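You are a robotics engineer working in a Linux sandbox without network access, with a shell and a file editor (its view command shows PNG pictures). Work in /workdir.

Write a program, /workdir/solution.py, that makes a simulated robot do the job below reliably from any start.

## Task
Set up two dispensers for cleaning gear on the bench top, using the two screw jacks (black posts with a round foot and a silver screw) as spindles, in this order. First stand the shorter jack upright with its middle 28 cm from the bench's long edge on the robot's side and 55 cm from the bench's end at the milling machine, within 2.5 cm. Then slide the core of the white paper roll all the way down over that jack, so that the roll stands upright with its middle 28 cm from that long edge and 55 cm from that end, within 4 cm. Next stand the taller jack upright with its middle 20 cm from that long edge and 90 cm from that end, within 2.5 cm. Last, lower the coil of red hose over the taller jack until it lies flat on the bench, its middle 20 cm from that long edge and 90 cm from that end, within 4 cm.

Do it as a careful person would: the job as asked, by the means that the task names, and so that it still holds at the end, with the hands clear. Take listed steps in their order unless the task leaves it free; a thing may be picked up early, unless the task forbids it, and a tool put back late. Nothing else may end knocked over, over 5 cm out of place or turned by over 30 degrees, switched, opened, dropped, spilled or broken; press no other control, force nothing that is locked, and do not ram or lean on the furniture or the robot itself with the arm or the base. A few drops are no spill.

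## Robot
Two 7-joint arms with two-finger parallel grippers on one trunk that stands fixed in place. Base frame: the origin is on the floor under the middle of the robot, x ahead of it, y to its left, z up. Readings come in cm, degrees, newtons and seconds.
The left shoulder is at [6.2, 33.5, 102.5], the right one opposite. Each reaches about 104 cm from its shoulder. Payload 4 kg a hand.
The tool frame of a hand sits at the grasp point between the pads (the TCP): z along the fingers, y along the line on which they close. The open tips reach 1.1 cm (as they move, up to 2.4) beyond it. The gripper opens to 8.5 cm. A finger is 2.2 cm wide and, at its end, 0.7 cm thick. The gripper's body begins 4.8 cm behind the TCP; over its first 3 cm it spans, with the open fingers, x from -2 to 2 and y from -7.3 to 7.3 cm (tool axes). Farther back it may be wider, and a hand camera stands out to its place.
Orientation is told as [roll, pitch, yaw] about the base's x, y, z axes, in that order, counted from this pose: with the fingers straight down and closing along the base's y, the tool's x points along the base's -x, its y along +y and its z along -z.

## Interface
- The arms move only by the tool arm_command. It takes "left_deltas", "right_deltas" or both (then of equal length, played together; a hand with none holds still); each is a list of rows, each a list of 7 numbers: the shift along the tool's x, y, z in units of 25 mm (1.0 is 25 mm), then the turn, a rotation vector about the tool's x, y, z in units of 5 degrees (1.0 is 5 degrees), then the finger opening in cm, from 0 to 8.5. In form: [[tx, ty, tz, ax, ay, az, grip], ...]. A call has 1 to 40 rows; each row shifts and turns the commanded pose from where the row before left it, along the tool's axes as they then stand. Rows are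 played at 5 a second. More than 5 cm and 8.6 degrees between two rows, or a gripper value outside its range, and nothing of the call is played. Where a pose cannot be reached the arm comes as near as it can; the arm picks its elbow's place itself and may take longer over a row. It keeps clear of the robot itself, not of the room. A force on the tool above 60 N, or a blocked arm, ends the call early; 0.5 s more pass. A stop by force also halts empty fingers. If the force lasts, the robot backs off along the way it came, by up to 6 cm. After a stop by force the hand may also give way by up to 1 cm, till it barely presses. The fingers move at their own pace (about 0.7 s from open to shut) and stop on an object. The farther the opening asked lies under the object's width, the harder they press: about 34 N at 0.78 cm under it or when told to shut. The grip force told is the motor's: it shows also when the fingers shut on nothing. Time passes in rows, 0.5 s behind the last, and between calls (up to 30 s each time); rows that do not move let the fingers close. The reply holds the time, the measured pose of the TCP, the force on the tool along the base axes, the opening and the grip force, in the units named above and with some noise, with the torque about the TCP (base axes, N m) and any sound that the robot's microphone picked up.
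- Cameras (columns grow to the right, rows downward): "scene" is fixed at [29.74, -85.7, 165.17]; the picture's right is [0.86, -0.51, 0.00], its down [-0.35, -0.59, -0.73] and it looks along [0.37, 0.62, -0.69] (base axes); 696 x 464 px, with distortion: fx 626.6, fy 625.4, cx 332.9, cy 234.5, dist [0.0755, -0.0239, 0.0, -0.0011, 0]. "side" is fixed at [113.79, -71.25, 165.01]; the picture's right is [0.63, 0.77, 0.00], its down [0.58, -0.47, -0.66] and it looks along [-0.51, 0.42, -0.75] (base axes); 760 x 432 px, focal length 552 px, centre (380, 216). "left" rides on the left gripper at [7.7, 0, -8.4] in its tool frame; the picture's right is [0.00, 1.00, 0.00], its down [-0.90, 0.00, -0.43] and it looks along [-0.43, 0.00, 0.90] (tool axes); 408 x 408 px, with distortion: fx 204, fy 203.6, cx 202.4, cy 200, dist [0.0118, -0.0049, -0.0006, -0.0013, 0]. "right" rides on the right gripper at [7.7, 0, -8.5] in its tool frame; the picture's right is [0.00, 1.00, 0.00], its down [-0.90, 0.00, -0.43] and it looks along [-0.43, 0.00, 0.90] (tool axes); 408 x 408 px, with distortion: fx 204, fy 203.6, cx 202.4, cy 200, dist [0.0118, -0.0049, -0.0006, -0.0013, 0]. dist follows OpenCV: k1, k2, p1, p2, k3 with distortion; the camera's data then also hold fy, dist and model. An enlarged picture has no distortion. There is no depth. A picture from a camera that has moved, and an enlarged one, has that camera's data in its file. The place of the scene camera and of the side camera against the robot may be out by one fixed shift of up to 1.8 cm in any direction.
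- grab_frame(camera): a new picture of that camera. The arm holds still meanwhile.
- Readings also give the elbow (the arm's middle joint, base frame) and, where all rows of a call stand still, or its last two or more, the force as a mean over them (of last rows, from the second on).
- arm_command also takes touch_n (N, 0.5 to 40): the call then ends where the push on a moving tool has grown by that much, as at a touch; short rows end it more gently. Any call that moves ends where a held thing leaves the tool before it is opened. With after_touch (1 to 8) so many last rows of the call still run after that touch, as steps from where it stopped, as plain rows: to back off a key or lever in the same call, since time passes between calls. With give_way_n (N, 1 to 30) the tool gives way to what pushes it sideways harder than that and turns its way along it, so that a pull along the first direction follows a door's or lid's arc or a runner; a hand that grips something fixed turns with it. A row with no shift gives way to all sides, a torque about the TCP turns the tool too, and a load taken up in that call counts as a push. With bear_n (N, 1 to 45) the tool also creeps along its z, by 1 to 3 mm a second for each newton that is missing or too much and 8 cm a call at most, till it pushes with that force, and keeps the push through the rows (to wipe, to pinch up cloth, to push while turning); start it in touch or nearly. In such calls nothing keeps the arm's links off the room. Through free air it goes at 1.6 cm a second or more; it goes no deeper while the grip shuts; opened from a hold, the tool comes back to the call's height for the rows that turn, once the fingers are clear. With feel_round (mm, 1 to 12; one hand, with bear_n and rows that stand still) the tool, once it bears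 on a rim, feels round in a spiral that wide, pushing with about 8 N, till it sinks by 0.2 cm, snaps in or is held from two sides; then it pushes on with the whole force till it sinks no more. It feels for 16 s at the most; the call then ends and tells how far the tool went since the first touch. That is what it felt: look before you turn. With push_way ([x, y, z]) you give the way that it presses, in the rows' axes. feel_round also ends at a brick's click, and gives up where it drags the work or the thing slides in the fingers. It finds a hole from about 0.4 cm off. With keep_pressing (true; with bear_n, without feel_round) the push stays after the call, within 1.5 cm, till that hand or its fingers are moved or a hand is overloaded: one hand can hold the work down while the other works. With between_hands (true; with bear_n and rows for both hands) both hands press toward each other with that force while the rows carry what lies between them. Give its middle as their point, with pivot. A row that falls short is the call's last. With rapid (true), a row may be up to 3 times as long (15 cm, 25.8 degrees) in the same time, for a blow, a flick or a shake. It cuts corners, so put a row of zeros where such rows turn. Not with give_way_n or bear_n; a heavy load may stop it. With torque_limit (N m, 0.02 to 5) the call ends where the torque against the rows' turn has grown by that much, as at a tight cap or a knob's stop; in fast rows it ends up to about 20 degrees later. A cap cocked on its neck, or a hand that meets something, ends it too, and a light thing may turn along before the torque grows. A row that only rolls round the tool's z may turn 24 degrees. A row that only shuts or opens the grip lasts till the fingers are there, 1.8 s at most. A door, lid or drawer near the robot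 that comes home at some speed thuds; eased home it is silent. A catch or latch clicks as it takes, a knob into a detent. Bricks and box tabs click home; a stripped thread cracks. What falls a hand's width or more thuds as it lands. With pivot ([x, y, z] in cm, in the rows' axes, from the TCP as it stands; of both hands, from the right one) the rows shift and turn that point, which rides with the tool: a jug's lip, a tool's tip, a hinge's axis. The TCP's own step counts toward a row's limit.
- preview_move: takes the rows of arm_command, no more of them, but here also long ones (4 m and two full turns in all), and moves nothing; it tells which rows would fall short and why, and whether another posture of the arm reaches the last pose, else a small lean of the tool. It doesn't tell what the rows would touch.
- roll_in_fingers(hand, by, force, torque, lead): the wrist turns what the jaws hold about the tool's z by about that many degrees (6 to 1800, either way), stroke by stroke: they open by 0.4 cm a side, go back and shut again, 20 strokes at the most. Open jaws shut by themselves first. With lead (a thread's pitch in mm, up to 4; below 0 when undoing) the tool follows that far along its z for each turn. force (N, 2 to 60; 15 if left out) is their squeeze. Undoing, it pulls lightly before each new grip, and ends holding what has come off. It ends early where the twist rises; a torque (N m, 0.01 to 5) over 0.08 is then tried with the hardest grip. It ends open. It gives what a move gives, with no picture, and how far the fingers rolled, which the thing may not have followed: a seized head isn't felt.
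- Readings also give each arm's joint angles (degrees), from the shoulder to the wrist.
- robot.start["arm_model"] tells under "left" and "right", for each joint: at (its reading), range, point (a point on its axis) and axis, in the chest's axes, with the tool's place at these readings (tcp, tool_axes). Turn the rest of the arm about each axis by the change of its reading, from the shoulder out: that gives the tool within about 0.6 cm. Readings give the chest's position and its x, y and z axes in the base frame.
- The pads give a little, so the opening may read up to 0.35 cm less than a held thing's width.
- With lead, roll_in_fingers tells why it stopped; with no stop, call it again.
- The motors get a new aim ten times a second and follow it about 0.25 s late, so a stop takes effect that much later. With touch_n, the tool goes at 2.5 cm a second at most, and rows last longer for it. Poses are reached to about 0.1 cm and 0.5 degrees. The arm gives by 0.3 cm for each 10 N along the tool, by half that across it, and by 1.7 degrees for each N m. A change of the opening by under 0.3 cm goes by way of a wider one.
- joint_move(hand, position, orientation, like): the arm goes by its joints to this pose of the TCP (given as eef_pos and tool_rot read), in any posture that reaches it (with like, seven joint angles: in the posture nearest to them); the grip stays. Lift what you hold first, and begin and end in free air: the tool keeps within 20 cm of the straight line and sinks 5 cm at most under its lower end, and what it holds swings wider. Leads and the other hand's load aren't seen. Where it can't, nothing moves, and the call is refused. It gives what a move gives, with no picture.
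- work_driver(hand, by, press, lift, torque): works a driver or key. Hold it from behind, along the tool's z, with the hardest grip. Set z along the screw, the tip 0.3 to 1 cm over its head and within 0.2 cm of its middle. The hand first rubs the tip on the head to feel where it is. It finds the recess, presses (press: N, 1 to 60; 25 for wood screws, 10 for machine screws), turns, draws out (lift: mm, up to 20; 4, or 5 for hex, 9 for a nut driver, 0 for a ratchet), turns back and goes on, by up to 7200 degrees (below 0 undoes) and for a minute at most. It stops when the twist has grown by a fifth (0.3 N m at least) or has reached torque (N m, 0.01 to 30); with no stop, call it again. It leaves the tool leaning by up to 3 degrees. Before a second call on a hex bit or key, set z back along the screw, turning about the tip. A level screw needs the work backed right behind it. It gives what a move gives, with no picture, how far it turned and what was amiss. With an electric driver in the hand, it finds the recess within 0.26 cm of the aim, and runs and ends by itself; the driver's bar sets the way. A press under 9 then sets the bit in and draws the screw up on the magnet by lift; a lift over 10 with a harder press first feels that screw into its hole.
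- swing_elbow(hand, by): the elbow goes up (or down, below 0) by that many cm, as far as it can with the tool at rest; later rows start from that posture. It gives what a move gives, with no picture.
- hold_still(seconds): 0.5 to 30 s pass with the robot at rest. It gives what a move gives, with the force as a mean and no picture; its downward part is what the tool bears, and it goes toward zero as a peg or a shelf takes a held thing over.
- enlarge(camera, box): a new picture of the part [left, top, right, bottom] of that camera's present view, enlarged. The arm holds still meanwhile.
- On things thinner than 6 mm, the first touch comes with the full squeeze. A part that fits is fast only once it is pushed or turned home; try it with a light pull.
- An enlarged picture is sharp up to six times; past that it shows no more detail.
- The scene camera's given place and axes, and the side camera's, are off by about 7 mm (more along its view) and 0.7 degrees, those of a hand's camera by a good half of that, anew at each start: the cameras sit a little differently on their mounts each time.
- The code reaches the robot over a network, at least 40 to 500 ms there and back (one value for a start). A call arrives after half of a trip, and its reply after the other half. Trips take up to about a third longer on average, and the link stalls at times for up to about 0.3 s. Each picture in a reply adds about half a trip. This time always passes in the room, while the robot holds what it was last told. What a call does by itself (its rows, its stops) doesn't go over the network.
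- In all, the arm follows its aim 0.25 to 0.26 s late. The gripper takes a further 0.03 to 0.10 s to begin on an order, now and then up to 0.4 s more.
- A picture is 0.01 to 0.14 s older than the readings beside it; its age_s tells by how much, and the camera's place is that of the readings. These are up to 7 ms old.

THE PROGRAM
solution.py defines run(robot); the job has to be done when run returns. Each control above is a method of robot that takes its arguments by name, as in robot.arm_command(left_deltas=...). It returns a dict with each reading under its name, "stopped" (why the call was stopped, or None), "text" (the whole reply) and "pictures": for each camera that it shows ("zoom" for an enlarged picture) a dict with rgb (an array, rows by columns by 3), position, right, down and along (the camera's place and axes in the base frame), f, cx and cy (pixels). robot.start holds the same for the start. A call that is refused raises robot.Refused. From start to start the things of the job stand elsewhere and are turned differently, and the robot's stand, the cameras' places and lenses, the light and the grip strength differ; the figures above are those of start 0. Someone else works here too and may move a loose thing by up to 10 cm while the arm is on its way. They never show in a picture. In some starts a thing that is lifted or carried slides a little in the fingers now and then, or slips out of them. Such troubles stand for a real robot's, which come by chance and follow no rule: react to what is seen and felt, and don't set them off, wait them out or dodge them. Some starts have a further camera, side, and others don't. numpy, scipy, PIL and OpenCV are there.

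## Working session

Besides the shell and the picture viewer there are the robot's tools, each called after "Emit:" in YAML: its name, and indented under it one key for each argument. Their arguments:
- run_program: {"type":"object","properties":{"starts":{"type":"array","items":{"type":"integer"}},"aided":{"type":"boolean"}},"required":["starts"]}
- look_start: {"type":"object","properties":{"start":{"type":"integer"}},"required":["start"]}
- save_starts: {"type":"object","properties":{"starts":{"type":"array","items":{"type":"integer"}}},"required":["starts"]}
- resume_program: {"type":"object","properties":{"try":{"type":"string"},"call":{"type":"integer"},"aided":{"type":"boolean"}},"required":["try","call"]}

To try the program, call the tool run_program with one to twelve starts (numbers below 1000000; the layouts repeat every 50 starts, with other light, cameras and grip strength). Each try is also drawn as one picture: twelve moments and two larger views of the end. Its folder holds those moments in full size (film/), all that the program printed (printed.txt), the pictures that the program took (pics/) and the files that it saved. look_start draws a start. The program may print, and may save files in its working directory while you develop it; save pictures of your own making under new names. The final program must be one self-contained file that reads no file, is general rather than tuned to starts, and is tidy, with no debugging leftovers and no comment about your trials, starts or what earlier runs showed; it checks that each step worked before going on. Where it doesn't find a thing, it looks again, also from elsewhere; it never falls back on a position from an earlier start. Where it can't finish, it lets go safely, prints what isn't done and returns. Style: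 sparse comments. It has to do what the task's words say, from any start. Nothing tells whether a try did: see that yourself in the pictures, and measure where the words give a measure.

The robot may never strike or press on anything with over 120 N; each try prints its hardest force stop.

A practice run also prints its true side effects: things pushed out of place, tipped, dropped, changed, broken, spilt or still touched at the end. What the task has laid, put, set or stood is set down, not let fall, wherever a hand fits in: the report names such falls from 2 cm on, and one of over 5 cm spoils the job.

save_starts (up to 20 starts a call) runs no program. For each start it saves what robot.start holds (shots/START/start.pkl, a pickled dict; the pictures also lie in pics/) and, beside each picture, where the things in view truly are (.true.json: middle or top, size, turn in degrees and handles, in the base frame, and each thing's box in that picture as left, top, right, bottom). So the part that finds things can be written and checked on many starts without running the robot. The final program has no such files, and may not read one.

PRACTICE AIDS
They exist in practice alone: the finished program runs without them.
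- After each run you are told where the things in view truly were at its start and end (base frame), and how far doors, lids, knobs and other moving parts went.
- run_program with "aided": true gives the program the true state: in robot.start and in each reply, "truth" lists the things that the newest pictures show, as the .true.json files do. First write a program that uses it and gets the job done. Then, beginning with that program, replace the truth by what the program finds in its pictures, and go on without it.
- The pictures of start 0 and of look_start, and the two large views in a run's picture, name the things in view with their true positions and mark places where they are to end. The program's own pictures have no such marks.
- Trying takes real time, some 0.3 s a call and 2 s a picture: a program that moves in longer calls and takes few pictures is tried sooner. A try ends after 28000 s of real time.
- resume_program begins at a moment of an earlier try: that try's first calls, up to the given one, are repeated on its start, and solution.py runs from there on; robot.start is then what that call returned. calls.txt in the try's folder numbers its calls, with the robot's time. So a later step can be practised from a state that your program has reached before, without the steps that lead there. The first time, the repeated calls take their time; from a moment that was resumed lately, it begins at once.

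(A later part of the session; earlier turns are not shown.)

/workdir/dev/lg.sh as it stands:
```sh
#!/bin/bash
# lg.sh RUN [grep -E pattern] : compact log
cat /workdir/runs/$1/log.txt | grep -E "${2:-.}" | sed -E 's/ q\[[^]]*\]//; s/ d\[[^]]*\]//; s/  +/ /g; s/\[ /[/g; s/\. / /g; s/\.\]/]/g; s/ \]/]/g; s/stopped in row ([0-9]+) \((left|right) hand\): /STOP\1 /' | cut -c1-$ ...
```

```bash
cd /workdir && dev/lg.sh 012_start11 | grep -v -E 'find_path|pic ' | awk '/do_step paper/{c++} c==1' | grep -v -E 'sup.*(tall|hose)| arm l' | sed -n '10,52p'; echo; dev/lg.sh 012_start7 | grep -v -E 'find_path|pic ' | awk '/do_step paper/{c++} c>=1&&c<=2' | grep -v -E 'sup.*(tall|hose|short)| arm l|plan.*None' | head -48
```

```text
 #124 t187 arm r17 [80.2 -8.4 95.3 20.8 27.9 -0.1] w5.74 F[-0 -0.1 -0.2] touch2.5 
 #125 t188 arm r3 [80.2 -8.4 95.4 20.8 27.9 0.3] w3.49 F[0.2 0 0.8] 
 #126 t190 arm r6 [80.1 -8.3 97.8 20.9 28 0.2] w3.34 F[-0.4 0.3 -1.4] 
 #128 t194 arm r14 [78.5 -26.3 111.4 8.5 27.9 0.2] w3.24 F[0.2 -0 -1.7] 
> thread_roll
 TRUE paper (79.4, -22.4, 99.3) (11.2, 11.2, 23.0)
 sup 0.92 v2 paper [80.62 -21.96 87.63] ax[-0.09 -0.02] sq0.16 err[0.22 0.22]
 sup 0.89 v2 short [78.35 -22.68 72] err[0.15 0.22]
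 #136 t204 arm r8 [78.2 -26.4 110.2 8.6 23 -0.1] w3.24 F[0.3 0.2 -1.9] 
 #137 t210 arm r27 [78.3 -26.6 106.4 8.5 22.7 0.1] w3.24 F[0.1 0.3 -1.5] touch1.5 
 #138 t215 arm r29 [78.3 -26.7 102.9 8.6 22.8 -0.1] w3.24 F[-0.6 1.6 -1.1] touch2.5 STOP21 the force on the tool change 
 #139 t220 arm r20 [78.4 -26.6 111.4 8.6 22.8 -0.5] w3.24 F[0 0.3 -1.6] 
 TRUE paper (78.3, -23.0, 99.2) (11.2, 11.2, 23.0)
 sup 0.92 v2 paper [78.52 -22.56 87.46] ax[-0 -0.01] sq0.17 err[0.19 0.23]
 sup 0.91 v2 short [78.34 -22.7 72] err[0.14 0.2]
 #145 t225 arm r5 [78.2 -26.5 110.2 8.6 22.5 -0.8] w3.24 F[0 -0.1 -1.7] 
 #146 t231 arm r27 [78.5 -26.5 106.5 8.6 22.6 -0.6] w3.24 F[-0.5 1.2 -1.7] touch1.5 
 #147 t236 arm r29 [78.4 -26.6 102.9 8.6 22.6 -0.6] w3.24 F[-0.4 0.8 0.2] touch2.5 STOP21 the force on the tool change 
 #148 t240 arm r20 [78.3 -26.7 111.4 8.6 22.5 -1] w3.22 F[-0.2 -0 -1.6] 
 TRUE paper (78.2, -23.1, 99.2) (11.2, 11.2, 23.0)
 sup 0.91 v2 paper [78.36 -22.82 87.41] ax[0 -0] sq0.18 err[0.16 0.26]
 sup 0.91 v2 short [78.34 -22.74 72] err[0.14 0.16]
 #154 t246 arm r5 [78.4 -26.6 110.1 8.6 22.6 -1] w3.22 F[0.3 -0.2 -1.8] 
 #155 t252 arm r27 [78.3 -26.6 106.6 8.6 22.7 -0.9] w3.27 F[0.1 0.8 -1.8] touch1.5 
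 #156 t257 arm r30 [78.3 -26.6 102.9 8.6 22.5 -1.2] w3.27 F[-0.7 1.4 -2.2] touch2.5 STOP22 the force on the tool change 
 #157 t261 arm r20 [78.3 -26.7 111.4 8.5 22.6 -1.6] w3.27 F[0.1 0.1 -1.5] 
 sup 0.92 v2 paper [78.45 -22.83 87.38] ax[-0.01 -0] sq0.18 err[0.2 0.26]
 sup 0.91 v2 short [78.34 -22.76 72] err[0.14 0.24]
 #163 t266 arm r5 [78.3 -26.6 110.1 8.6 22.3 -1.3] w3.27 F[-0.3 0.4 -1.7] 
 #164 t272 arm r27 [78.5 -26.6 106.7 8.6 21.9 -1.2] w3.27 F[-0.3 1.5 -0.9] touch1.5 STOP25 the force on the tool change 
 #165 t275 arm r12 [78.5 -26.6 111.5 8.4 22.1 -1.8] w3.27 F[-0.2 0.2 -1.3] 
!! Trying again: the core doesn't go over the jack
 #167 t277 arm r8 [78.3 -26.6 98.6 8.4 22.1 -1.2] w3.23 F[-0.6 0.8 -2.3] 
> set_down
 #168 t279 arm r23 [78.3 -26.6 98 8.5 21.9 -1.2] w3.23 F[-1.4 0.9 0.8] touch3 STOP5 the force on the tool changed 
 #169 t280 arm r3 [78.4 -26.7 98 8.5 22.6 -1.4] w5.73 F[-0.3 0.3 0.2] 
 #170 t283 arm r10 [75.7 -26.9 104.6 8.5 22.6 -1.4] w5.73 F[-0.5 -0.1 0.2] 
> survey
 #172 t285 arm r8 [54.9 -29.8 114.9 -0.4 19.8 0.1] w5.73 F[-0.8 -0.1 -0] 
 TRUE short (78.7, -23.1, 75.6) (5.6, 5.6, 7.2)
 TRUE paper (78.4, -22.5, 85.4) (11.2, 11.2, 23.0)
 sup 0.29 v2 paper [78.43 -22.33 72] err[0.03 0.17]
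 sup 0.91 v2 paper [78.79 -22.92 73.98] ax[-0.03 0.05] sq0.00 err[0.05 0.15]

> do_step paper roll
> make_room paper roll
< plan 0.5s paper roll [84.98 -6.77 72] right tilt 50 pick [96.83 -28.1 95.75 5.59 50 0] end 19
< plan 0.2s paper roll [83.08 -27.66 74.2] right tilt 34 pick [85.5 -10.23 95.65 18.75 34 0] end 4
> pick_up paper roll
 #53 t100 arm r8 [76.8 -26.8 105.5 5.5 49.9 -0.3] w8.52 F[0.8 0.2 0.1] 
 sup 0.85 v1 paper [97.03 -24.59 72] err[0.03 0.11]
 #55 t103 arm r3 [76.8 -26.8 105.5 5.5 50 -0.3] w5.74 F[-0 -0.1 0] 
 #57 t105 arm r6 [91.4 -28.6 100.5 5.5 49.9 0.1] w5.74 F[0.9 -0.1 0.1] 
 sup 0.86 v1 paper [96.96 -24.52 72] err[-0.04 0.18]
 #59 t107 arm r3 [91.3 -28.6 100.4 5.5 49.9 0.1] w5.74 F[0.1 0.2 0.4] 
 #60 t111 arm r17 [96.7 -27.9 95.7 5.8 50.1 -0.2] w5.74 F[0 0.3 -0.1] touch2.5 
 #61 t112 arm r3 [96.7 -28.1 96 5.6 50.5 0.2] w3.17 F[0.1 -0.8 2.1] 
 #62 t114 arm r6 [96.6 -27.8 98.2 5.8 50.2 -0.1] w2.98 F[-0.1 -0.1 -1.5] 
 #64 t118 arm r11 [85.5 -10.4 98.5 18.7 50.3 0] w2.98 F[0.2 -0.1 -1.6] 
 #65 t119 arm r3 [85.5 -10.4 98.4 18.7 50.7 0.2] w2.98 F[-0 -0 -1.2] 
> set_down
 #66 t122 arm r22 [85.6 -10.3 97 18.7 50.9 0.4] w2.93 F[-11.8 -1.7 7.8] touch3 STOP12 the force on the tool change 
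 #67 t125 arm r3 [85.6 -10.4 97.1 18.8 50.8 0.6] w5.76 F[0.1 -0.3 0.1] 
 #68 t127 arm r10 [80.6 -12.1 101.3 18.8 50.5 0.3] w5.76 F[-0.1 0.2 0.3] 
> survey
 #70 t130 arm r10 [54.8 -30 115 -0.1 20 0.1] w5.76 F[-1.2 -0.2 0.4] 
 TRUE paper (85.0, -9.3, 83.5) (11.2, 11.2, 23.0)
 sup 0.90 v2 paper [85.07 -9.17 72] err[0.07 0.13]
> do_step paper roll
< plan 0.2s paper roll [83.02 -27.72 74.2] right tilt 34 pick [85.5 -12.64 95.65 17.15 34 0] end 4
> pick_up paper roll
 #78 t139 arm r9 [73.9 -12.7 106 17 34.3 -0.1] w5.76 F[0.6 0.6 -0.5] 
 sup 0.87 v1 paper [84.98 -9.16 72] err[-0.02 0.14]
 #81 t142 arm r5 [81.6 -13.8 101.6 17.1 33.8 0.2] w5.76 F[0.6 0 0.1] 
 sup 0.85 v1 paper [84.95 -9.17 72] err[-0.05 0.13]
 #83 t143 arm r3 [81.7 -13.8 101.4 17.6 34.1 -0.2] w5.76 F[-0.1 -0 -0.1] 
 #84 t147 arm r16 [85.3 -12.6 95.7 17.1 34.1 -0.2] w5.76 F[-0.2 0.2 -0.2] touch2.5 
 #85 t149 arm r3 [85.4 -12.8 95.9 17 34.1 -0.2] w3.2 F[0.3 -0.3 1.7] 
 #86 t151 arm r6 [85.4 -12.6 98.2 17 34.1 -0.3] w3.08 F[-0.6 -0.2 -2] 
 #88 t156 arm r14 [82.7 -31.4 111.7 4.4 33.9 0.1] w3.08 F[-0.3 -0.1 -2] 
> thread_roll
 TRUE paper (84.4, -27.9, 99.4) (11.2, 11.2, 23.0)
 sup 0.90 v2 paper [85.6 -27.26 87.91] ax[-0.11 -0.02] sq0.21 err[-0.05 0.46]
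 #96 t168 arm r9 [82.6 -31.3 110.4 4.4 27.8 -0.6] w2.99 F[-0.2 0 -1.7] 
 #97 t174 arm r28 [82.6 -31.2 106.6 4.5 27.5 -0.1] w2.99 F[-0.3 0.6 -1.7] touch1.5 
 #98 t181 arm r29 [82.7 -31.4 101.2 4.4 27.4 0] w2.99 F[0.1 1.4 -1.5] touch2.5 
> set_down
 #99 t185 arm r25 [82.6 -31.3 98.3 4.4 27.5 -0.2] w2.99 F[0 1.7 0.5] touch3 STOP18 the force on the tool change 
 #100 t187 arm r3 [82.7 -31.4 98.4 4.4 27.9 -0.8] w5.74 F[-0 0.2 -0.4] 
 #101 t189 arm r9 [79.5 -31.6 104.5 4.4 27.9 -0.8] w5.74 F[-0 0.2 0.2] 
> survey
 #103 t192 arm r8 [55.1 -30 115 -0 20 0.2] w5.74 F[-0.7 -0.3 0.2] 
```

```bash
cd /workdir && cat src/a_vision.py
```

```text
"""Sets up two dispensers: a paper roll on the short screw jack, a hose coil on the tall one.

Lengths are in cm and angles in degrees, in the base frame, unless named otherwise.
"""
import copy
from collections import namedtuple

import cv2
import numpy as np
from scipy import ndimage
from scipy.spatial.transform import Rotation

BENCH_Z = 72.0
UP = np.array([0.0, 0.0, 1.0])


def unit(v):
    v = np.asarray(v, float)
    return v / np.maximum(np.linalg.norm(v, axis=-1, keepdims=True), 1e-9)


def turn(rotvec):
    return Rotation.from_rotvec(rotvec, degrees=True).as_matrix()


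def heading(azimuth):
    return turn(azimuth * UP)[:, 0]


def azimuth_of(v):
    return float(np.degrees(np.arctan2(v[1], v[0])))


def flat_distance(a, b):
    return float(np.linalg.norm(np.asarray(a)[:2] - np.asarray(b)[:2]))


# ---------------------------------------------------------------- shapes

# How the colour changes across an outline, going outward.
BRIGHTER = np.full(3, 1 / 3)
DARKER = -BRIGHTER
LESS_RED = np.array([-1.0, 0.5, 0.5])
ANY_CHANGE = np.zeros(3)


class Lathe:
    """A solid of revolution about its z axis.

    skin: (height, radius) corners of the part whose outline is looked for.
    rings: (bottom, top, inner radius, outer radius) pieces that fill the whole solid.
    """

    def __init__(self, skin, rings, tint=ANY_CHANGE, spacing=1.0, bore=None, rough=0.03):
        self.skin = np.array(skin, float)
        self.rings = np.array(rings, float)
        self.tint, self.spacing, self.bore, self.rough = tint, spacing, bore, rough
        self.height = self.rings[:, 1].max()
        self.radius = self.rings[:, 3].max()

    def gap(self, points):
        r = np.hypot(points[..., 0], points[..., 1])[..., None]
        h = points[..., 2:]
        bottom, top, inner, outer = self.rings.T
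        dr = np.maximum(r - outer, np.where(inner > 0, inner - r, -np.inf))
        dh = np.maximum(bottom - h, h - top)
        outside = np.hypot(np.maximum(dr, 0), np.maximum(dh, 0))
        return (outside + np.minimum(np.maximum(dr, dh), 0)).min(-1)

    def surface(self):
        """Points spread over the outer wall."""
        return np.array([(r * np.cos(phi), r * np.sin(phi), h) for bottom, top, _, r in self.rings
                         for h in np.linspace(bottom, top, int((top - bottom) / 4) + 2)
                         for phi in np.linspace(0, 2 * np.pi, int(2 * r) + 2, endpoint=False)])

    def outline(self, eye):
        """Rows of point, tangent, outward direction and tint of the outline seen from eye."""
        far, bearing = np.hypot(eye[0], eye[1]), np.arctan2(eye[1], eye[0])
        steps = np.diff(self.skin, axis=0)
        normals = unit(np.c_[-steps[:, 1], steps[:, 0]])
        rows = []

        def add(h, r, phi, normal, slope, tint):
            h, r, phi = np.broadcast_arrays(h, r, phi + bearing)
            out = np.c_[np.cos(phi), np.sin(phi), 0 * phi]
            along = np.cross(UP, out) if slope is None else slope[0] * UP + slope[1] * out
            rows.append(np.c_[out * r[:, None] + np.outer(h, UP), along,
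                              normal[0] * UP + normal[1] * out, np.tile(tint, (len(h), 1))])

        def circle(r, spacing):
            return np.linspace(0, 2 * np.pi, int(2 * np.pi * r / spacing), endpoint=False)

        for i, ((h, r), step, normal) in enumerate(zip(self.skin, steps, normals)):
            if abs(normal[1]) > 0.05:
                cos = (r - normal[0] / normal[1] * (eye[2] - h)) / max(far, 1e-6)
                count = max(1, int(np.hypot(*step) / self.spacing))
                share = (np.arange(count) + 0.5) / count
                for side in (-1, 1) if abs(cos) < 0.98 else ():
                    add(h + share * step[0], r + share * step[1], side * np.arccos(cos),
                        normal, unit(step), self.tint)
            before = normals[i - 1]
            if i and before[0] * normal[1] - before[1] * normal[0] < 0:
                phi = circle(r, self.spacing)
                facing = [n[1] * (far * np.cos(phi) - r) + n[0] * (eye[2] - h) for n in (before, normal)]
                add(h, r, phi[facing[0] * facing[1] < 0], unit(before + normal), None, self.tint)
        for h, side in ((0, -1), (self.height, 1)) if self.bore else ():
            if side * (eye[2] - h) > 0.2 * far:
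                add(h, self.bore, circle(self.bore, 0.4), (0, -1), None, DARKER)
        return np.vstack([np.zeros((0, 12)), *rows]).reshape(-1, 4, 3)


class BenchTop:
    """The bench's near corner at the mill: x runs along that end, y along the long edge."""

    BEVEL = 0.45
    rough = 0.1

    @classmethod
    def outline(cls, eye):
        rows = []
        if eye[0] > 0:
            rows += [[(cls.BEVEL, y, 0), (0, 1, 0), (-1, 0, 0), DARKER] for y in np.arange(20, 135, 2.0)]
        # From a steep view the mill's control panel hides the end.
        if eye[2] < 0.85 * eye[1]:
            rows += [[(x, cls.BEVEL, 0), (1, 0, 0), (0, -1, 0), BRIGHTER] for x in np.arange(10, 52, 1.0)]
        return np.array(rows, float).reshape(-1, 4, 3)


def jack_shape(post, height):
    skin = [(0, 0), (0, 2.77), (1.3, 2.72), (2.65, 1.62), (post, 1.46)]
    rings = [(0, 1.4, 0, 2.8), (1.4, 2.1, 0, 2.1), (0, post, 0, 1.55),
             (post, height, 0, 0.8), (height - 2, height, 0, 1.35)]
    return Lathe(skin, rings, BRIGHTER, 0.7)


SHORT, TALL, ROLL, HOSE = "short jack", "tall jack", "paper roll", "hose coil"
SHAPES = {
    SHORT: jack_shape(7.15, 13.0),
    TALL: jack_shape(12.1, 22.0),
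    ROLL: Lathe([(0, 0), (0, 5.57), (23, 5.57), (23, 0)], [(0, 23, 2.03, 5.6)], ANY_CHANGE, 1.0, bore=2.02),
    HOSE: Lathe([(0, 11.5), (0, 12.2), (0.6, 12.75), (6.2, 12.8), (6.8, 12.3), (6.8, 10.8), (6.2, 10.2),
                 (0.6, 10.35), (0, 10.9), (0, 11.5)], [(0.2, 6.7, 10.3, 12.7)], LESS_RED, 1.5, rough=0.3),
}
UPPER_POST = Lathe([(8.2, 1.52), (11.8, 1.46)], SHAPES[TALL].rings, BRIGHTER, 0.4)

# Expected error of x, y, z, the turns about x, y, z and the squash; zero keeps one fixed.
STANDING = (3, 3, 0, 0, 0, 0, 0)
LYING = (3, 3, 0, 0, 0, 15, 0)
SEATED = (1.0, 1.0, 0.5, 2, 2, 0, 0)
PINCHED = (1, 1, 1, 4, 4, 0, 0.1)
MOUNT_ERROR = np.array([0.35, 0.35, 0.7, 0.3, 0.3, 0.3])


class Thing:
    """A shape with the middle of its foot at pos, its axes being the columns of rot."""

    def __init__(self, shape, pos, rot=None, freedom=STANDING):
        self.shape = shape
        self.pos = np.array(pos, float)
        self.rot = np.eye(3) if rot is None else rot
        self.freedom = np.array(freedom, float)
        self.pinch = None
        self.squash = 0.0

    @property
    def axis(self):
        return self.rot[:, 2]

    @property
    def top(self):
        return self.pos + self.shape.height * self.axis

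    @property
    def middle(self):
        return (self.pos + self.top) / 2

    @property
    def lean(self):
        return float(np.degrees(np.arccos(np.clip(self.axis[2], -1, 1))))

    def shifted(self, change):
        other = copy.copy(self)
        other.pos = self.pos + change[:3]
        other.rot = turn(change[3:6]) @ self.rot
        other.squash = self.squash + change[6]
        return other

    def put_at(self, place):
        return self.shifted(np.r_[np.asarray(place)[:2] - self.middle[:2], np.zeros(5)])

    def appearance(self):
        """The map from shape to world as seen: a pinched roll looks flattened toward the pinch."""
        if self.pinch is None:
            return self.rot, self.pos
        point, way = self.pinch
        flatten = np.eye(3) - self.squash * np.outer(way, way)
        return flatten @ self.rot, point + flatten @ (self.pos - point)

    def gap(self, points):
        return self.shape.gap((points - self.pos) @ self.rot)

    def covers(self, points):
        matrix, origin = self.appearance()
        return self.shape.gap((points - origin) @ np.linalg.inv(matrix).T) < -0.1


# ---------------------------------------------------------------- pictures

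class View:
    """A picture of a hand camera; mount is that camera's measured error, shared by its pictures."""

    def __init__(self, picture, mount, opening):
        self.image = cv2.GaussianBlur(picture["rgb"].astype(np.float32), (0, 0), 0.6)
        u, _, vt = np.linalg.svd(np.array([picture[k] for k in ("right", "down", "along")], float).T)
        self.axes = u @ vt
        self.place = np.array(picture["position"], float)
        self.focal = np.array([picture["f"], picture.get("fy", picture["f"])], float)
        self.centre = np.array([picture["cx"], picture["cy"]]) - 0.5
        self.dist = picture.get("dist", np.zeros(5))
        self.mount, self.opening = mount, opening
        self.white = np.percentile(self.image.mean(-1), 70)

    @property
    def eye(self):
        return self.place + self.axes @ self.mount[:3]

    def local(self, points, change=0.0):
        mount = self.mount + change
        return (points - (self.place + self.axes @ mount[:3])) @ (self.axes @ turn(mount[3:]))

    def locate(self, points, change=0.0):
        """The points' pixels, and whether these are in the picture and clear of the hand's own fingers."""
        p = self.local(points, change)
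        x, y = (np.clip(p[..., i] / np.maximum(p[..., 2], 1e-3), -1.5, 1.5) for i in (0, 1))
        k1, k2, p1, p2, k3 = self.dist
        r2 = x * x + y * y
        radial = 1 + r2 * (k1 + r2 * (k2 + r2 * k3))
        u = (x * radial + 2 * p1 * x * y + p2 * (r2 + 2 * x * x)) * self.focal[0] + self.centre[0]
        v = (y * radial + 2 * p2 * x * y + p1 * (r2 + 2 * y * y)) * self.focal[1] + self.centre[1]
        aside, half = np.abs(x) / np.maximum(0.43 + 0.9 * y, 0.1), self.opening / 2
        hidden = (y > 0.6) | ((y > 0.08) & (aside > (half - 0.4) / 8.8) & (aside < (half + 1 + 3 * y) / 6.6))
        inside = (u > 3) & (u < self.image.shape[1] - 4) & (v > 3) & (v < self.image.shape[0] - 4)
        return np.stack([u, v], -1), (p[..., 2] > 3) & inside & ~hidden

    def project(self, points, change=0.0):
        return self.locate(points, change)[0]

    def colours(self, px):
        flat = px.reshape(-1, px.shape[-2], 2).astype(np.float32)
        out = cv2.remap(self.image, flat, None, cv2.INTER_LINEAR, borderMode=cv2.BORDER_REPLICATE)
        return out.reshape(px.shape[:-1] + (3,))


def contrast(inner, outer, tints):
    """The colour change of the expected kind, against the local brightness."""
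    change = outer - inner
    signed = (change * tints).sum(-1)
    return np.where(tints.any(-1), signed, np.linalg.norm(change, axis=-1) / np.sqrt(3))


class Trace:
    """The part of a thing's outline that one view should show."""

    def __init__(self, thing, view, others=(), clip=True):
        matrix, origin = thing.appearance()
        rows = thing.shape.outline(np.linalg.solve(matrix, view.eye - origin))
        points = rows[:, 0] @ matrix.T + origin
        keep = view.locate(points)[1] if clip else np.ones(len(points), bool)
        sight = unit(view.eye - points)[:, None] * np.geomspace(0.6, 45, 36)[:, None]
        for other in (thing, *others):
            if isinstance(other.shape, Lathe):
                keep &= ~other.covers(points[:, None] + sight).any(1)
        if isinstance(thing.shape, Lathe) and not thing.shape.bore:
            # An outline doesn't show against the thing's own colour.
            keep &= ~thing.covers((points + 0.2 * rows[:, 2] @ matrix.T)[:, None] - sight).any(1)
        rows, self.points = rows[keep], points[keep]
        self.local, self.tints, self.view = rows[:, 0], rows[:, 3], view
        self.px = view.project(self.points)
        along, out = (view.project(self.points + 0.01 * rows[:, i] @ matrix.T) - self.px for i in (1, 2))
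        normals = unit(along[:, ::-1] * [1, -1])
        self.normals = normals * np.where((normals * out).sum(1) < 0, -1, 1)[:, None]
        self.scale = view.focal[0] / np.maximum(view.local(self.points)[:, 2], 3)

    def find_edges(self, reach):
        """Per point, the offset in pixels of the best edge within reach, and whether there is one."""
        width = np.maximum(reach * self.scale, 2.0)[:, None]
        half = int(min(width.max(), 60)) + 2
        offsets = np.arange(-half, half + 1.0)
        line = self.px[:, None] + offsets[:, None] * self.normals[:, None]
        sideways = (self.normals[:, ::-1] * [1, -1])[:, None]
        colours = sum(self.view.colours(line + k * sideways) for k in (-1.2, 0, 1.2)) / 3
        strength = contrast(colours[:, :-2], colours[:, 2:], self.tints[:, None])
        before, here, after = strength[:, :-2], strength[:, 1:-1], strength[:, 2:]
        offsets = offsets[2:-2]
        peak = (here >= before) & (here > after) & (np.abs(offsets) <= width)
        best = np.argmax(peak * here * np.exp(-(offsets / width) ** 2), axis=1)
        pick = np.arange(len(best)), best
        bend = np.minimum(before[pick] - 2 * here[pick] + after[pick], -1e-6)
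        found = peak[pick] & (here[pick] > 2.5 + 0.035 * colours[:, half].mean(-1))
        return offsets[best] + np.clip(0.5 * (before[pick] - after[pick]) / bend, -0.5, 0.5), found

    def misfit(self, thing, edges, change=0.0):
        matrix, origin = thing.appearance()
        px = self.view.project(self.local @ matrix.T + origin, change)
        return ((px - self.px) * self.normals).sum(1) - edges


def fit(things, views, others=(), reaches=(1.5, 1.0, 0.6, 0.35, 0.25), mounts=(), mount_error=MOUNT_ERROR):
    """Moves the things, and the given camera mounts, until the outlines lie on the pictures' edges."""
    spread = np.concatenate([t.freedom for t in things] + [mount_error] * len(mounts))
    total = np.zeros(len(spread))
    for reach in reaches:
        groups = []
        for i, thing in enumerate(things):
            for view in views:
                trace = Trace(thing, view, [t for t in (*things, *others) if t is not thing])
                if len(trace.px) < 4:
                    continue
                edges, found = trace.find_edges(reach)
                jacobian = np.zeros((len(edges), len(spread)))
                for k in np.flatnonzero(thing.freedom):
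                    jacobian[:, 7 * i + k] = trace.misfit(thing.shifted(1e-3 * np.eye(7)[k]), 0) / 1e-3
                for m, mount in enumerate(mounts):
                    for k in range(6) if mount is view.mount else ():
                        column = 7 * len(things) + 6 * m + k
                        jacobian[:, column] = trace.misfit(thing, 0, 1e-3 * np.eye(6)[k]) / 1e-3
                noise = np.hypot(0.6, thing.shape.rough * trace.scale)
                limit = np.maximum(0.3 * reach * trace.scale, noise)
                groups.append(np.c_[jacobian * spread, edges, noise, limit][found])
        if not groups:
            return
        rows = np.vstack(groups)
        jacobian, (edges, noise, limit) = rows[:, :-3], rows[:, -3:].T
        step = np.zeros(len(spread))
        for softness in (4, 2, 1, 1, 1, 1):
            weight = 1 / (1 + ((jacobian @ step - edges) / (softness * limit)) ** 2) ** 2 / noise ** 2
            normal = jacobian.T @ (jacobian * weight[:, None]) + np.eye(len(spread))
            step = np.linalg.solve(normal, jacobian.T @ (weight * edges) - total)
        total += step
        step *= spread
        for i, thing in enumerate(things):
            vars(thing).update(vars(thing.shifted(step[7 * i:7 * i + 7])))
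        for mount, change in zip(mounts, step[7 * len(things):].reshape(-1, 6)):
            mount += change


def support(thing, views, others=()):
    """The share of the thing's outline that the pictures bear out."""
    hits, count = 0, 6
    slack = 0.12 + 1.2 * thing.shape.rough
    for view in views:
        trace = Trace(thing, view, others)
        if len(trace.px):
            edges, found = trace.find_edges(2.5 * slack)
            hits += np.sum(found & (np.abs(edges) < np.maximum(slack * trace.scale, 1.0)))
            count += len(edges)
    return hits / count


def tallness(jack, views, others=()):
    """How much it looks as if the black post went on to the taller jack's height."""
    post = Thing(UPPER_POST, jack.pos, jack.rot)
    shades = [np.ones(2)]
    for view in views:
        trace = Trace(post, view, others)
        if len(trace.px):
            inside = trace.px - 0.45 * trace.scale[:, None] * trace.normals
            shades.append(view.colours(inside).mean(-1) / view.white)
    return support(post, views, others) - np.concatenate(shades).clip(0, 1).mean()


def likeness(thing, views, shifts, band):
    """Per view, the summed outline contrast and the count of points seen, for the thing at each shift."""
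    sums = np.zeros((2, len(views), len(shifts)))
    for i, view in enumerate(views):
        trace = Trace(thing, view, clip=False)
        px, seen = view.locate(trace.points + shifts[:, None])
        if not seen.any():
            continue
        across = trace.normals * np.maximum(band * trace.scale, 1.5)[:, None]
        inner, outer = view.colours(px - across), view.colours(px + across)
        level = 0.2 * (inner + outer).mean(-1) + 8
        score = np.tanh(contrast(inner, outer, trace.tints) / level)
        if not trace.tints.any(-1).all():
            # Paper is bright and even, whatever lies behind it.
            bright = inner.mean(-1) / view.white
            score = np.where(trace.tints.any(-1), 2 * score, score * np.clip(3 * bright - 1.8, -1, 1))
        sums[:, i] = (score * seen).sum(1), seen.sum(1)
    return sums


def candidates(model, views, low, high, count):
    """The likeliest places, between the corners low and high, for a thing posed like model."""
    step = model.shape.spacing
    size = int(round(10 / step))
    cell = np.stack(np.meshgrid(*[(np.arange(size) - (size - 1) / 2) * step] * 2, [0], indexing="ij"), -1)
    xs, ys = (np.arange(low[i], high[i], size * step) + size * step / 2 for i in (0, 1))
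    maps = np.zeros((2, len(views), len(xs) * size, len(ys) * size))
    for i, x in enumerate(xs):
        for j, y in enumerate(ys):
            maps[:, :, i * size:(i + 1) * size, j * size:(j + 1) * size] = likeness(
                model.put_at((x, y)), views, cell.reshape(-1, 3), max(0.6, 0.7 * step)).reshape(2, -1, size, size)
    score = sum(ndimage.maximum_filter(m, 3) + m for m in maps[0]) / 2 / (maps[1].sum(0) + 25)
    peaks = sorted(np.argwhere(score == ndimage.maximum_filter(score, 7)), key=lambda ij: -score[tuple(ij)])
    return [model.put_at(low[:2] + (ij + 0.5) * step) for ij in peaks[:count]]


def find_bench(views):
    """The bench's corner: first the long edge, then the nearest line that passes for its end."""
    bench = Thing(BenchTop, (52, -80, BENCH_Z), freedom=(3, 3, 0, 0, 0, 3, 0))

    def profile(shifts, which):
        total, count = np.zeros(len(shifts)), 20.0
        for view in views:
            trace = Trace(bench, view, clip=False)
            mine = trace.local[:, which] == BenchTop.BEVEL
            if mine.any():
                px, seen = view.locate(trace.points[mine] + shifts[:, None])
                across = 2.0 * trace.normals[mine]
                inner, outer = view.colours(px - across), view.colours(px + across)
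                score = np.tanh(contrast(inner, outer, trace.tints[mine]) / (0.1 * (inner + outer).mean(-1) + 5))
                total += ndimage.maximum_filter((score * seen).sum(1), 5) + (score * seen).sum(1)
                count = count + 2 * seen.sum(1)
        return total / count

    offsets = np.arange(-20, 20, 0.25)
    bench.pos[0] += offsets[np.argmax(profile(np.outer(offsets, [1, 0, 0]), 0))]
    score = profile(np.outer(offsets, [0, 1, 0]), 1)
    peaks = (score == ndimage.maximum_filter(score, 15)) & (score >= 0.8 * score.max())
    if score.max() < 0.2:
        return None
    bench.pos[1] += offsets[peaks].max()
    return bench
```

```bash
cd /workdir && cat src/b_motion.py
```

```text
# ---------------------------------------------------------------- arms

# A pose is x, y, z, azimuth, tilt, bank: the fingers lean by tilt from straight down toward the
# azimuth, with the camera on top, and bank rolls the hand about that heading.
UPPER_ARM, FOREARM, HAND_LENGTH = 42.1, 31.4, 31.0
CAMERA = np.array([7.7, 0.0, -8.45])
READING_AXES = np.diag([-1.0, 1.0, -1.0])
EASY_POSTURE = [0, 20, 0, 75, 0, 70, 0]
WIDE = 8.5
MARGIN = 2.5
HAND = Lathe([], [(-35, -8, 0, 5.5), (-18, -8, 0, 9.5), (-8, 2, 0, 5)])


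class Setback(Exception):
    """A step went otherwise than planned, so the bench has to be looked at anew."""


class Box:
    def __init__(self, low, high):
        self.centre, self.half = (low + high) / 2, (high - low) / 2

    def gap(self, points):
        beyond = np.abs(points - self.centre) - self.half
        return np.linalg.norm(np.maximum(beyond, 0), axis=-1) + np.minimum(beyond.max(-1), 0)


def axes_of(pose):
    angles = np.asarray(pose, float)[..., [3, 5, 4]] * [1, 1, -1]
    return Rotation.from_euler("ZXY", angles, degrees=True).as_matrix() * [1, -1, -1]


def pose_of(position, axes):
    azimuth, bank, pitch = Rotation.from_matrix(axes * [1, -1, -1]).as_euler("ZXY", degrees=True)
    return np.r_[position, azimuth, -pitch, bank]


def raised(pose, height):
    return pose + np.r_[height * UP, 0, 0, 0]


def backed(pose, distance):
    fingers = axes_of(pose)[..., 2]
    return pose - distance * np.concatenate([fingers, 0 * fingers], -1)


def sample(path, step):
    """Poses along the path, at most step cm apart, pausing at each corner."""
    poses = [path[0]]
    for a, b in zip(path, path[1:]):
        length = max(np.linalg.norm((b - a)[:3]) / step, np.linalg.norm((b - a)[3:]) / min(2 * step, 7.5))
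        if length > 0.01:
            poses += [*np.linspace(a, b, int(np.ceil(length)) + 1)[1:], b]
    return np.array(poses + [path[-1]])


def detours(start, goal, count):
    """Paths from start to goal by way of two scattered stops, at various heights."""
    rng = np.random.default_rng(0)
    stops = start + np.sort(rng.uniform(-0.4, 1.4, (count, 2, 1)).clip(0, 1), axis=1) * (goal - start)
    stops += rng.choice([0, 0.3, 1], (count, 2, 1)) * rng.normal(size=(count, 2, 6)) * [13, 13, 0, 25, 0, 0]
    between = stops[np.arange(count), rng.integers(2, size=count)]
    paths = np.stack(np.broadcast_arrays(start, stops[:, 0], between, stops[:, 1], goal), axis=1)
    cruise = max(start[2], goal[2]) + rng.choice([0, 0, 0, 8, 16, 25], (count, 1))
    low = rng.random((count, 3)) < [0.5, 0, 0.5]
    paths[:, 1:4, 2] = np.where(low, [start[2], 0, goal[2]], cruise)
    return paths


def hand_balls(opening):
    """Centres and radii, in the tool frame, of balls that cover the hand."""
    finger = [(0, opening / 2 + 0.3, 0.7, 1.3), (0, opening / 2 + 1, -2, 1.6), (0, 3 + 0.27 * opening, -5, 2),
              (0, 3 + 0.27 * opening, -7.5, 2), (6, 2.5, -16, 2.8)]
    body = [(0, 0, -z, 4.7) for z in range(10, 35, 4)] + [(8, 0, -10, 2.8), (-4, 0, -12, 2.5)]
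    return np.vstack([finger, np.multiply(finger, [1, -1, 1, 1]), body])


class Arm:
    def __init__(self, robot, side):
        self.robot, self.side = robot, side
        self.shoulder = np.array(robot.start["chest position"]) + [6.2, 33.5 if side == "left" else -33.5, 0]
        self.mount = np.zeros(6)
        self.opening = WIDE
        self.load = None
        self.take_readings(robot.start)

    def take_readings(self, reply):
        angles = reply[self.side + "_tool_rot"]
        axes = Rotation.from_euler("xyz", angles, degrees=True).as_matrix() @ READING_AXES
        self.pose = pose_of(reply[self.side + "_eef_pos"], axes)
        self.width = reply[self.side + "_grip_width"]
        self.elbow = np.array(reply[self.side + "_elbow"], float)
        self.hand = Thing(HAND, self.pose[:3], axes)
        if self.load:
            self.load.pos = self.pose[:3] + axes @ self.load_pos
            self.load.rot = axes @ self.load_rot
            if self.load.squash:
                self.load.pinch = self.pose[:3], axes[:, 1]

    def hold(self, thing):
        """Notes where the thing lies in the hand."""
        self.load = thing
        self.load_pos = (thing.pos - self.hand.pos) @ self.hand.rot
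        self.load_rot = self.hand.rot.T @ thing.rot

    def pose_for(self, foot, azimuth=None):
        """The pose in which the held thing is upright with the middle of its foot there."""
        righting = turn(unit(np.cross(self.load.axis, UP)) * self.load.lean)
        pose = pose_of(foot, righting @ self.hand.rot)
        if azimuth is not None:
            pose[3] = azimuth
        pose[:3] -= axes_of(pose) @ self.load_pos
        return pose

    def look(self):
        picture = self.robot.grab_frame(camera=self.side)["pictures"][self.side]
        return View(picture, self.mount, self.width)

    def command(self, rows, touch=None):
        """Plays the rows; False if a touch ended them."""
        options = {"touch_n": touch} if touch else {}
        reply = self.robot.arm_command(**{self.side + "_deltas": rows}, **options)
        self.take_readings(reply)
        stop = reply["stopped"] or ""
        if self.load and ("left the tool" in stop or self.width < 1.2):
            self.set_grip(WIDE)
            raise Setback("the held thing slipped out")
        if stop and "as was asked" not in stop:
            raise Setback(stop)
        return not stop

    def set_grip(self, opening):
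        if self.load:
            self.load.pinch, self.load.squash, self.load.freedom = None, 0.0, np.array(STANDING, float)
        self.load, self.opening = None, opening
        self.take_readings(self.robot.arm_command(**{self.side + "_deltas": [[0] * 6 + [opening]] * 3}))

    def move(self, *path, step=4.5, touch=None):
        """Goes through the poses, step cm a row; False if a touch ended the move."""
        poses = sample([self.pose, *path], step)
        axes = axes_of(poses)
        shifts = np.einsum("nji,nj->ni", axes[:-1], np.diff(poses[:, :3], axis=0))
        turns = Rotation.from_matrix(axes[:-1].transpose(0, 2, 1) @ axes[1:]).as_rotvec(degrees=True)
        rows = np.c_[shifts / 2.5, turns / 5, np.full(len(turns), self.opening)].tolist()
        for first in range(0, len(rows), 40):
            part = rows[first:first + 40]
            if step > 1 and "every row is in reach" not in self.robot.preview_move(
                    **{self.side + "_deltas": part})["text"]:
                raise Setback(f"the {self.side} arm can't follow its path")
            if not self.command(part, touch):
                return False
        return True

    def swing_to(self, pose):
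        """Goes there by the joints, into a posture with the elbow up."""
        angles = Rotation.from_matrix(axes_of(pose) @ READING_AXES).as_euler("xyz", degrees=True)
        self.take_readings(self.robot.joint_move(hand=self.side, position=pose[:3].tolist(),
                                                 orientation=angles.tolist(), like=EASY_POSTURE))
        self.move(pose, step=1)

    def joints(self, poses):
        """The wrist and the elbow, the latter taken to be as high as it goes."""
        wrist = backed(poses, HAND_LENGTH)[:, :3]
        way, far = unit(wrist - self.shoulder), np.linalg.norm(wrist - self.shoulder, axis=1, keepdims=True)
        along = np.minimum((UPPER_ARM ** 2 - FOREARM ** 2 + far ** 2) / (2 * far), UPPER_ARM)
        return wrist, self.shoulder + along * way + np.sqrt(UPPER_ARM ** 2 - along ** 2) * unit(UP - way * way[:, 2:])

    def slack(self, poses):
        """About how far the poses lie within the arm's easy reach."""
        wrist, elbow = self.joints(poses)
        far = np.linalg.norm(wrist - self.shoulder, axis=1)
        bend = np.degrees(np.arccos((unit(wrist - elbow) * unit(poses[:, :3] - wrist)).sum(1).clip(-1, 1)))
        return np.min([71.8 - far, far - 36, (105 - bend) / 3], axis=0)

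    def clearance(self, poses, obstacles, opening):
        """How far the hand, the forearm and the load stay from the obstacles in each pose."""
        balls = hand_balls(opening)
        if self.load:
            surface = self.load.shape.surface() @ self.load_rot.T + self.load_pos
            balls = np.vstack([balls, np.c_[surface, np.zeros(len(surface))]])
        centres = poses[:, None, :3] + np.einsum("nij,kj->nki", axes_of(poses), balls[:, :3])
        wrist, elbow = self.joints(poses)
        centres = np.concatenate([centres, np.linspace(wrist, elbow, 4, axis=1)], 1)
        radii = np.r_[balls[:, 3], np.full(4, 5.5)]
        return np.min([(obstacle.gap(centres) - radii).min(1) for obstacle in obstacles], axis=0)

    def find_path(self, goal, obstacles):
        """The shortest free path among many detours; a load is kept low where it can be."""
        start = self.pose
        paths = detours(start, goal, 1500)
        lengths = np.linalg.norm(np.diff(paths, axis=1) * [1, 1, 1, 0.2, 0.2, 0.2], axis=2)
        heights = (paths[:, 1:, 2] + paths[:, :-1, 2]) / 2 - min(start[2], goal[2])
        costs = (lengths * (1 + (0.1 if self.load else 0) * heights)).sum(1)

        def shortfall(poses, measure, wanted):
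            """Near its ends a path need not have more room than they have."""
            away = np.linalg.norm(poses[:, None, :3] - [start[:3], goal[:3]], axis=2)
            room = measure(np.vstack([start, goal, poses]))
            return (np.minimum((room[:2] - 0.3 + 0.1 * away).min(1), wanted) - room[2:]).max()

        best, least = None, 1.5
        for path in [np.array([start, goal]), *paths[np.argsort(costs)]]:
            if shortfall(path, self.slack, 0) > 0:
                continue
            for poses in (path, sample(path, 2.0)):
                lack = shortfall(poses, lambda p: self.clearance(p, obstacles, self.width), MARGIN)
                if lack >= least:
                    break
            else:
                if shortfall(poses, self.slack, 0) <= 0:
                    best, least = path, lack
            if least <= 0:
                break
        if best is None:
            raise Setback(f"no free path for the {self.side} hand")
        return best

    def viewpoint(self, point, azimuth, tilt, height, obstacles):
        """A free pose at that height whose camera sees the point, tilted as nearly so as can be."""
        tilts = np.arange(10, 70, 2.0)
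        poses = np.c_[np.tile([*point[:2], height, azimuth], (len(tilts), 1)), tilts, 0 * tilts]
        eyes = axes_of(poses) @ CAMERA
        distances = (height + eyes[:, 2] - point[2]) * np.tan(np.radians(tilts - 17))
        poses[:, :2] -= eyes[:, :2] + np.outer(distances, heading(azimuth)[:2])
        free = (self.slack(poses) > 0.5) & (self.clearance(poses, obstacles, self.width) > MARGIN)
        return poses[free][np.argmin(np.abs(tilts[free] - tilt))] if free.any() else None
```

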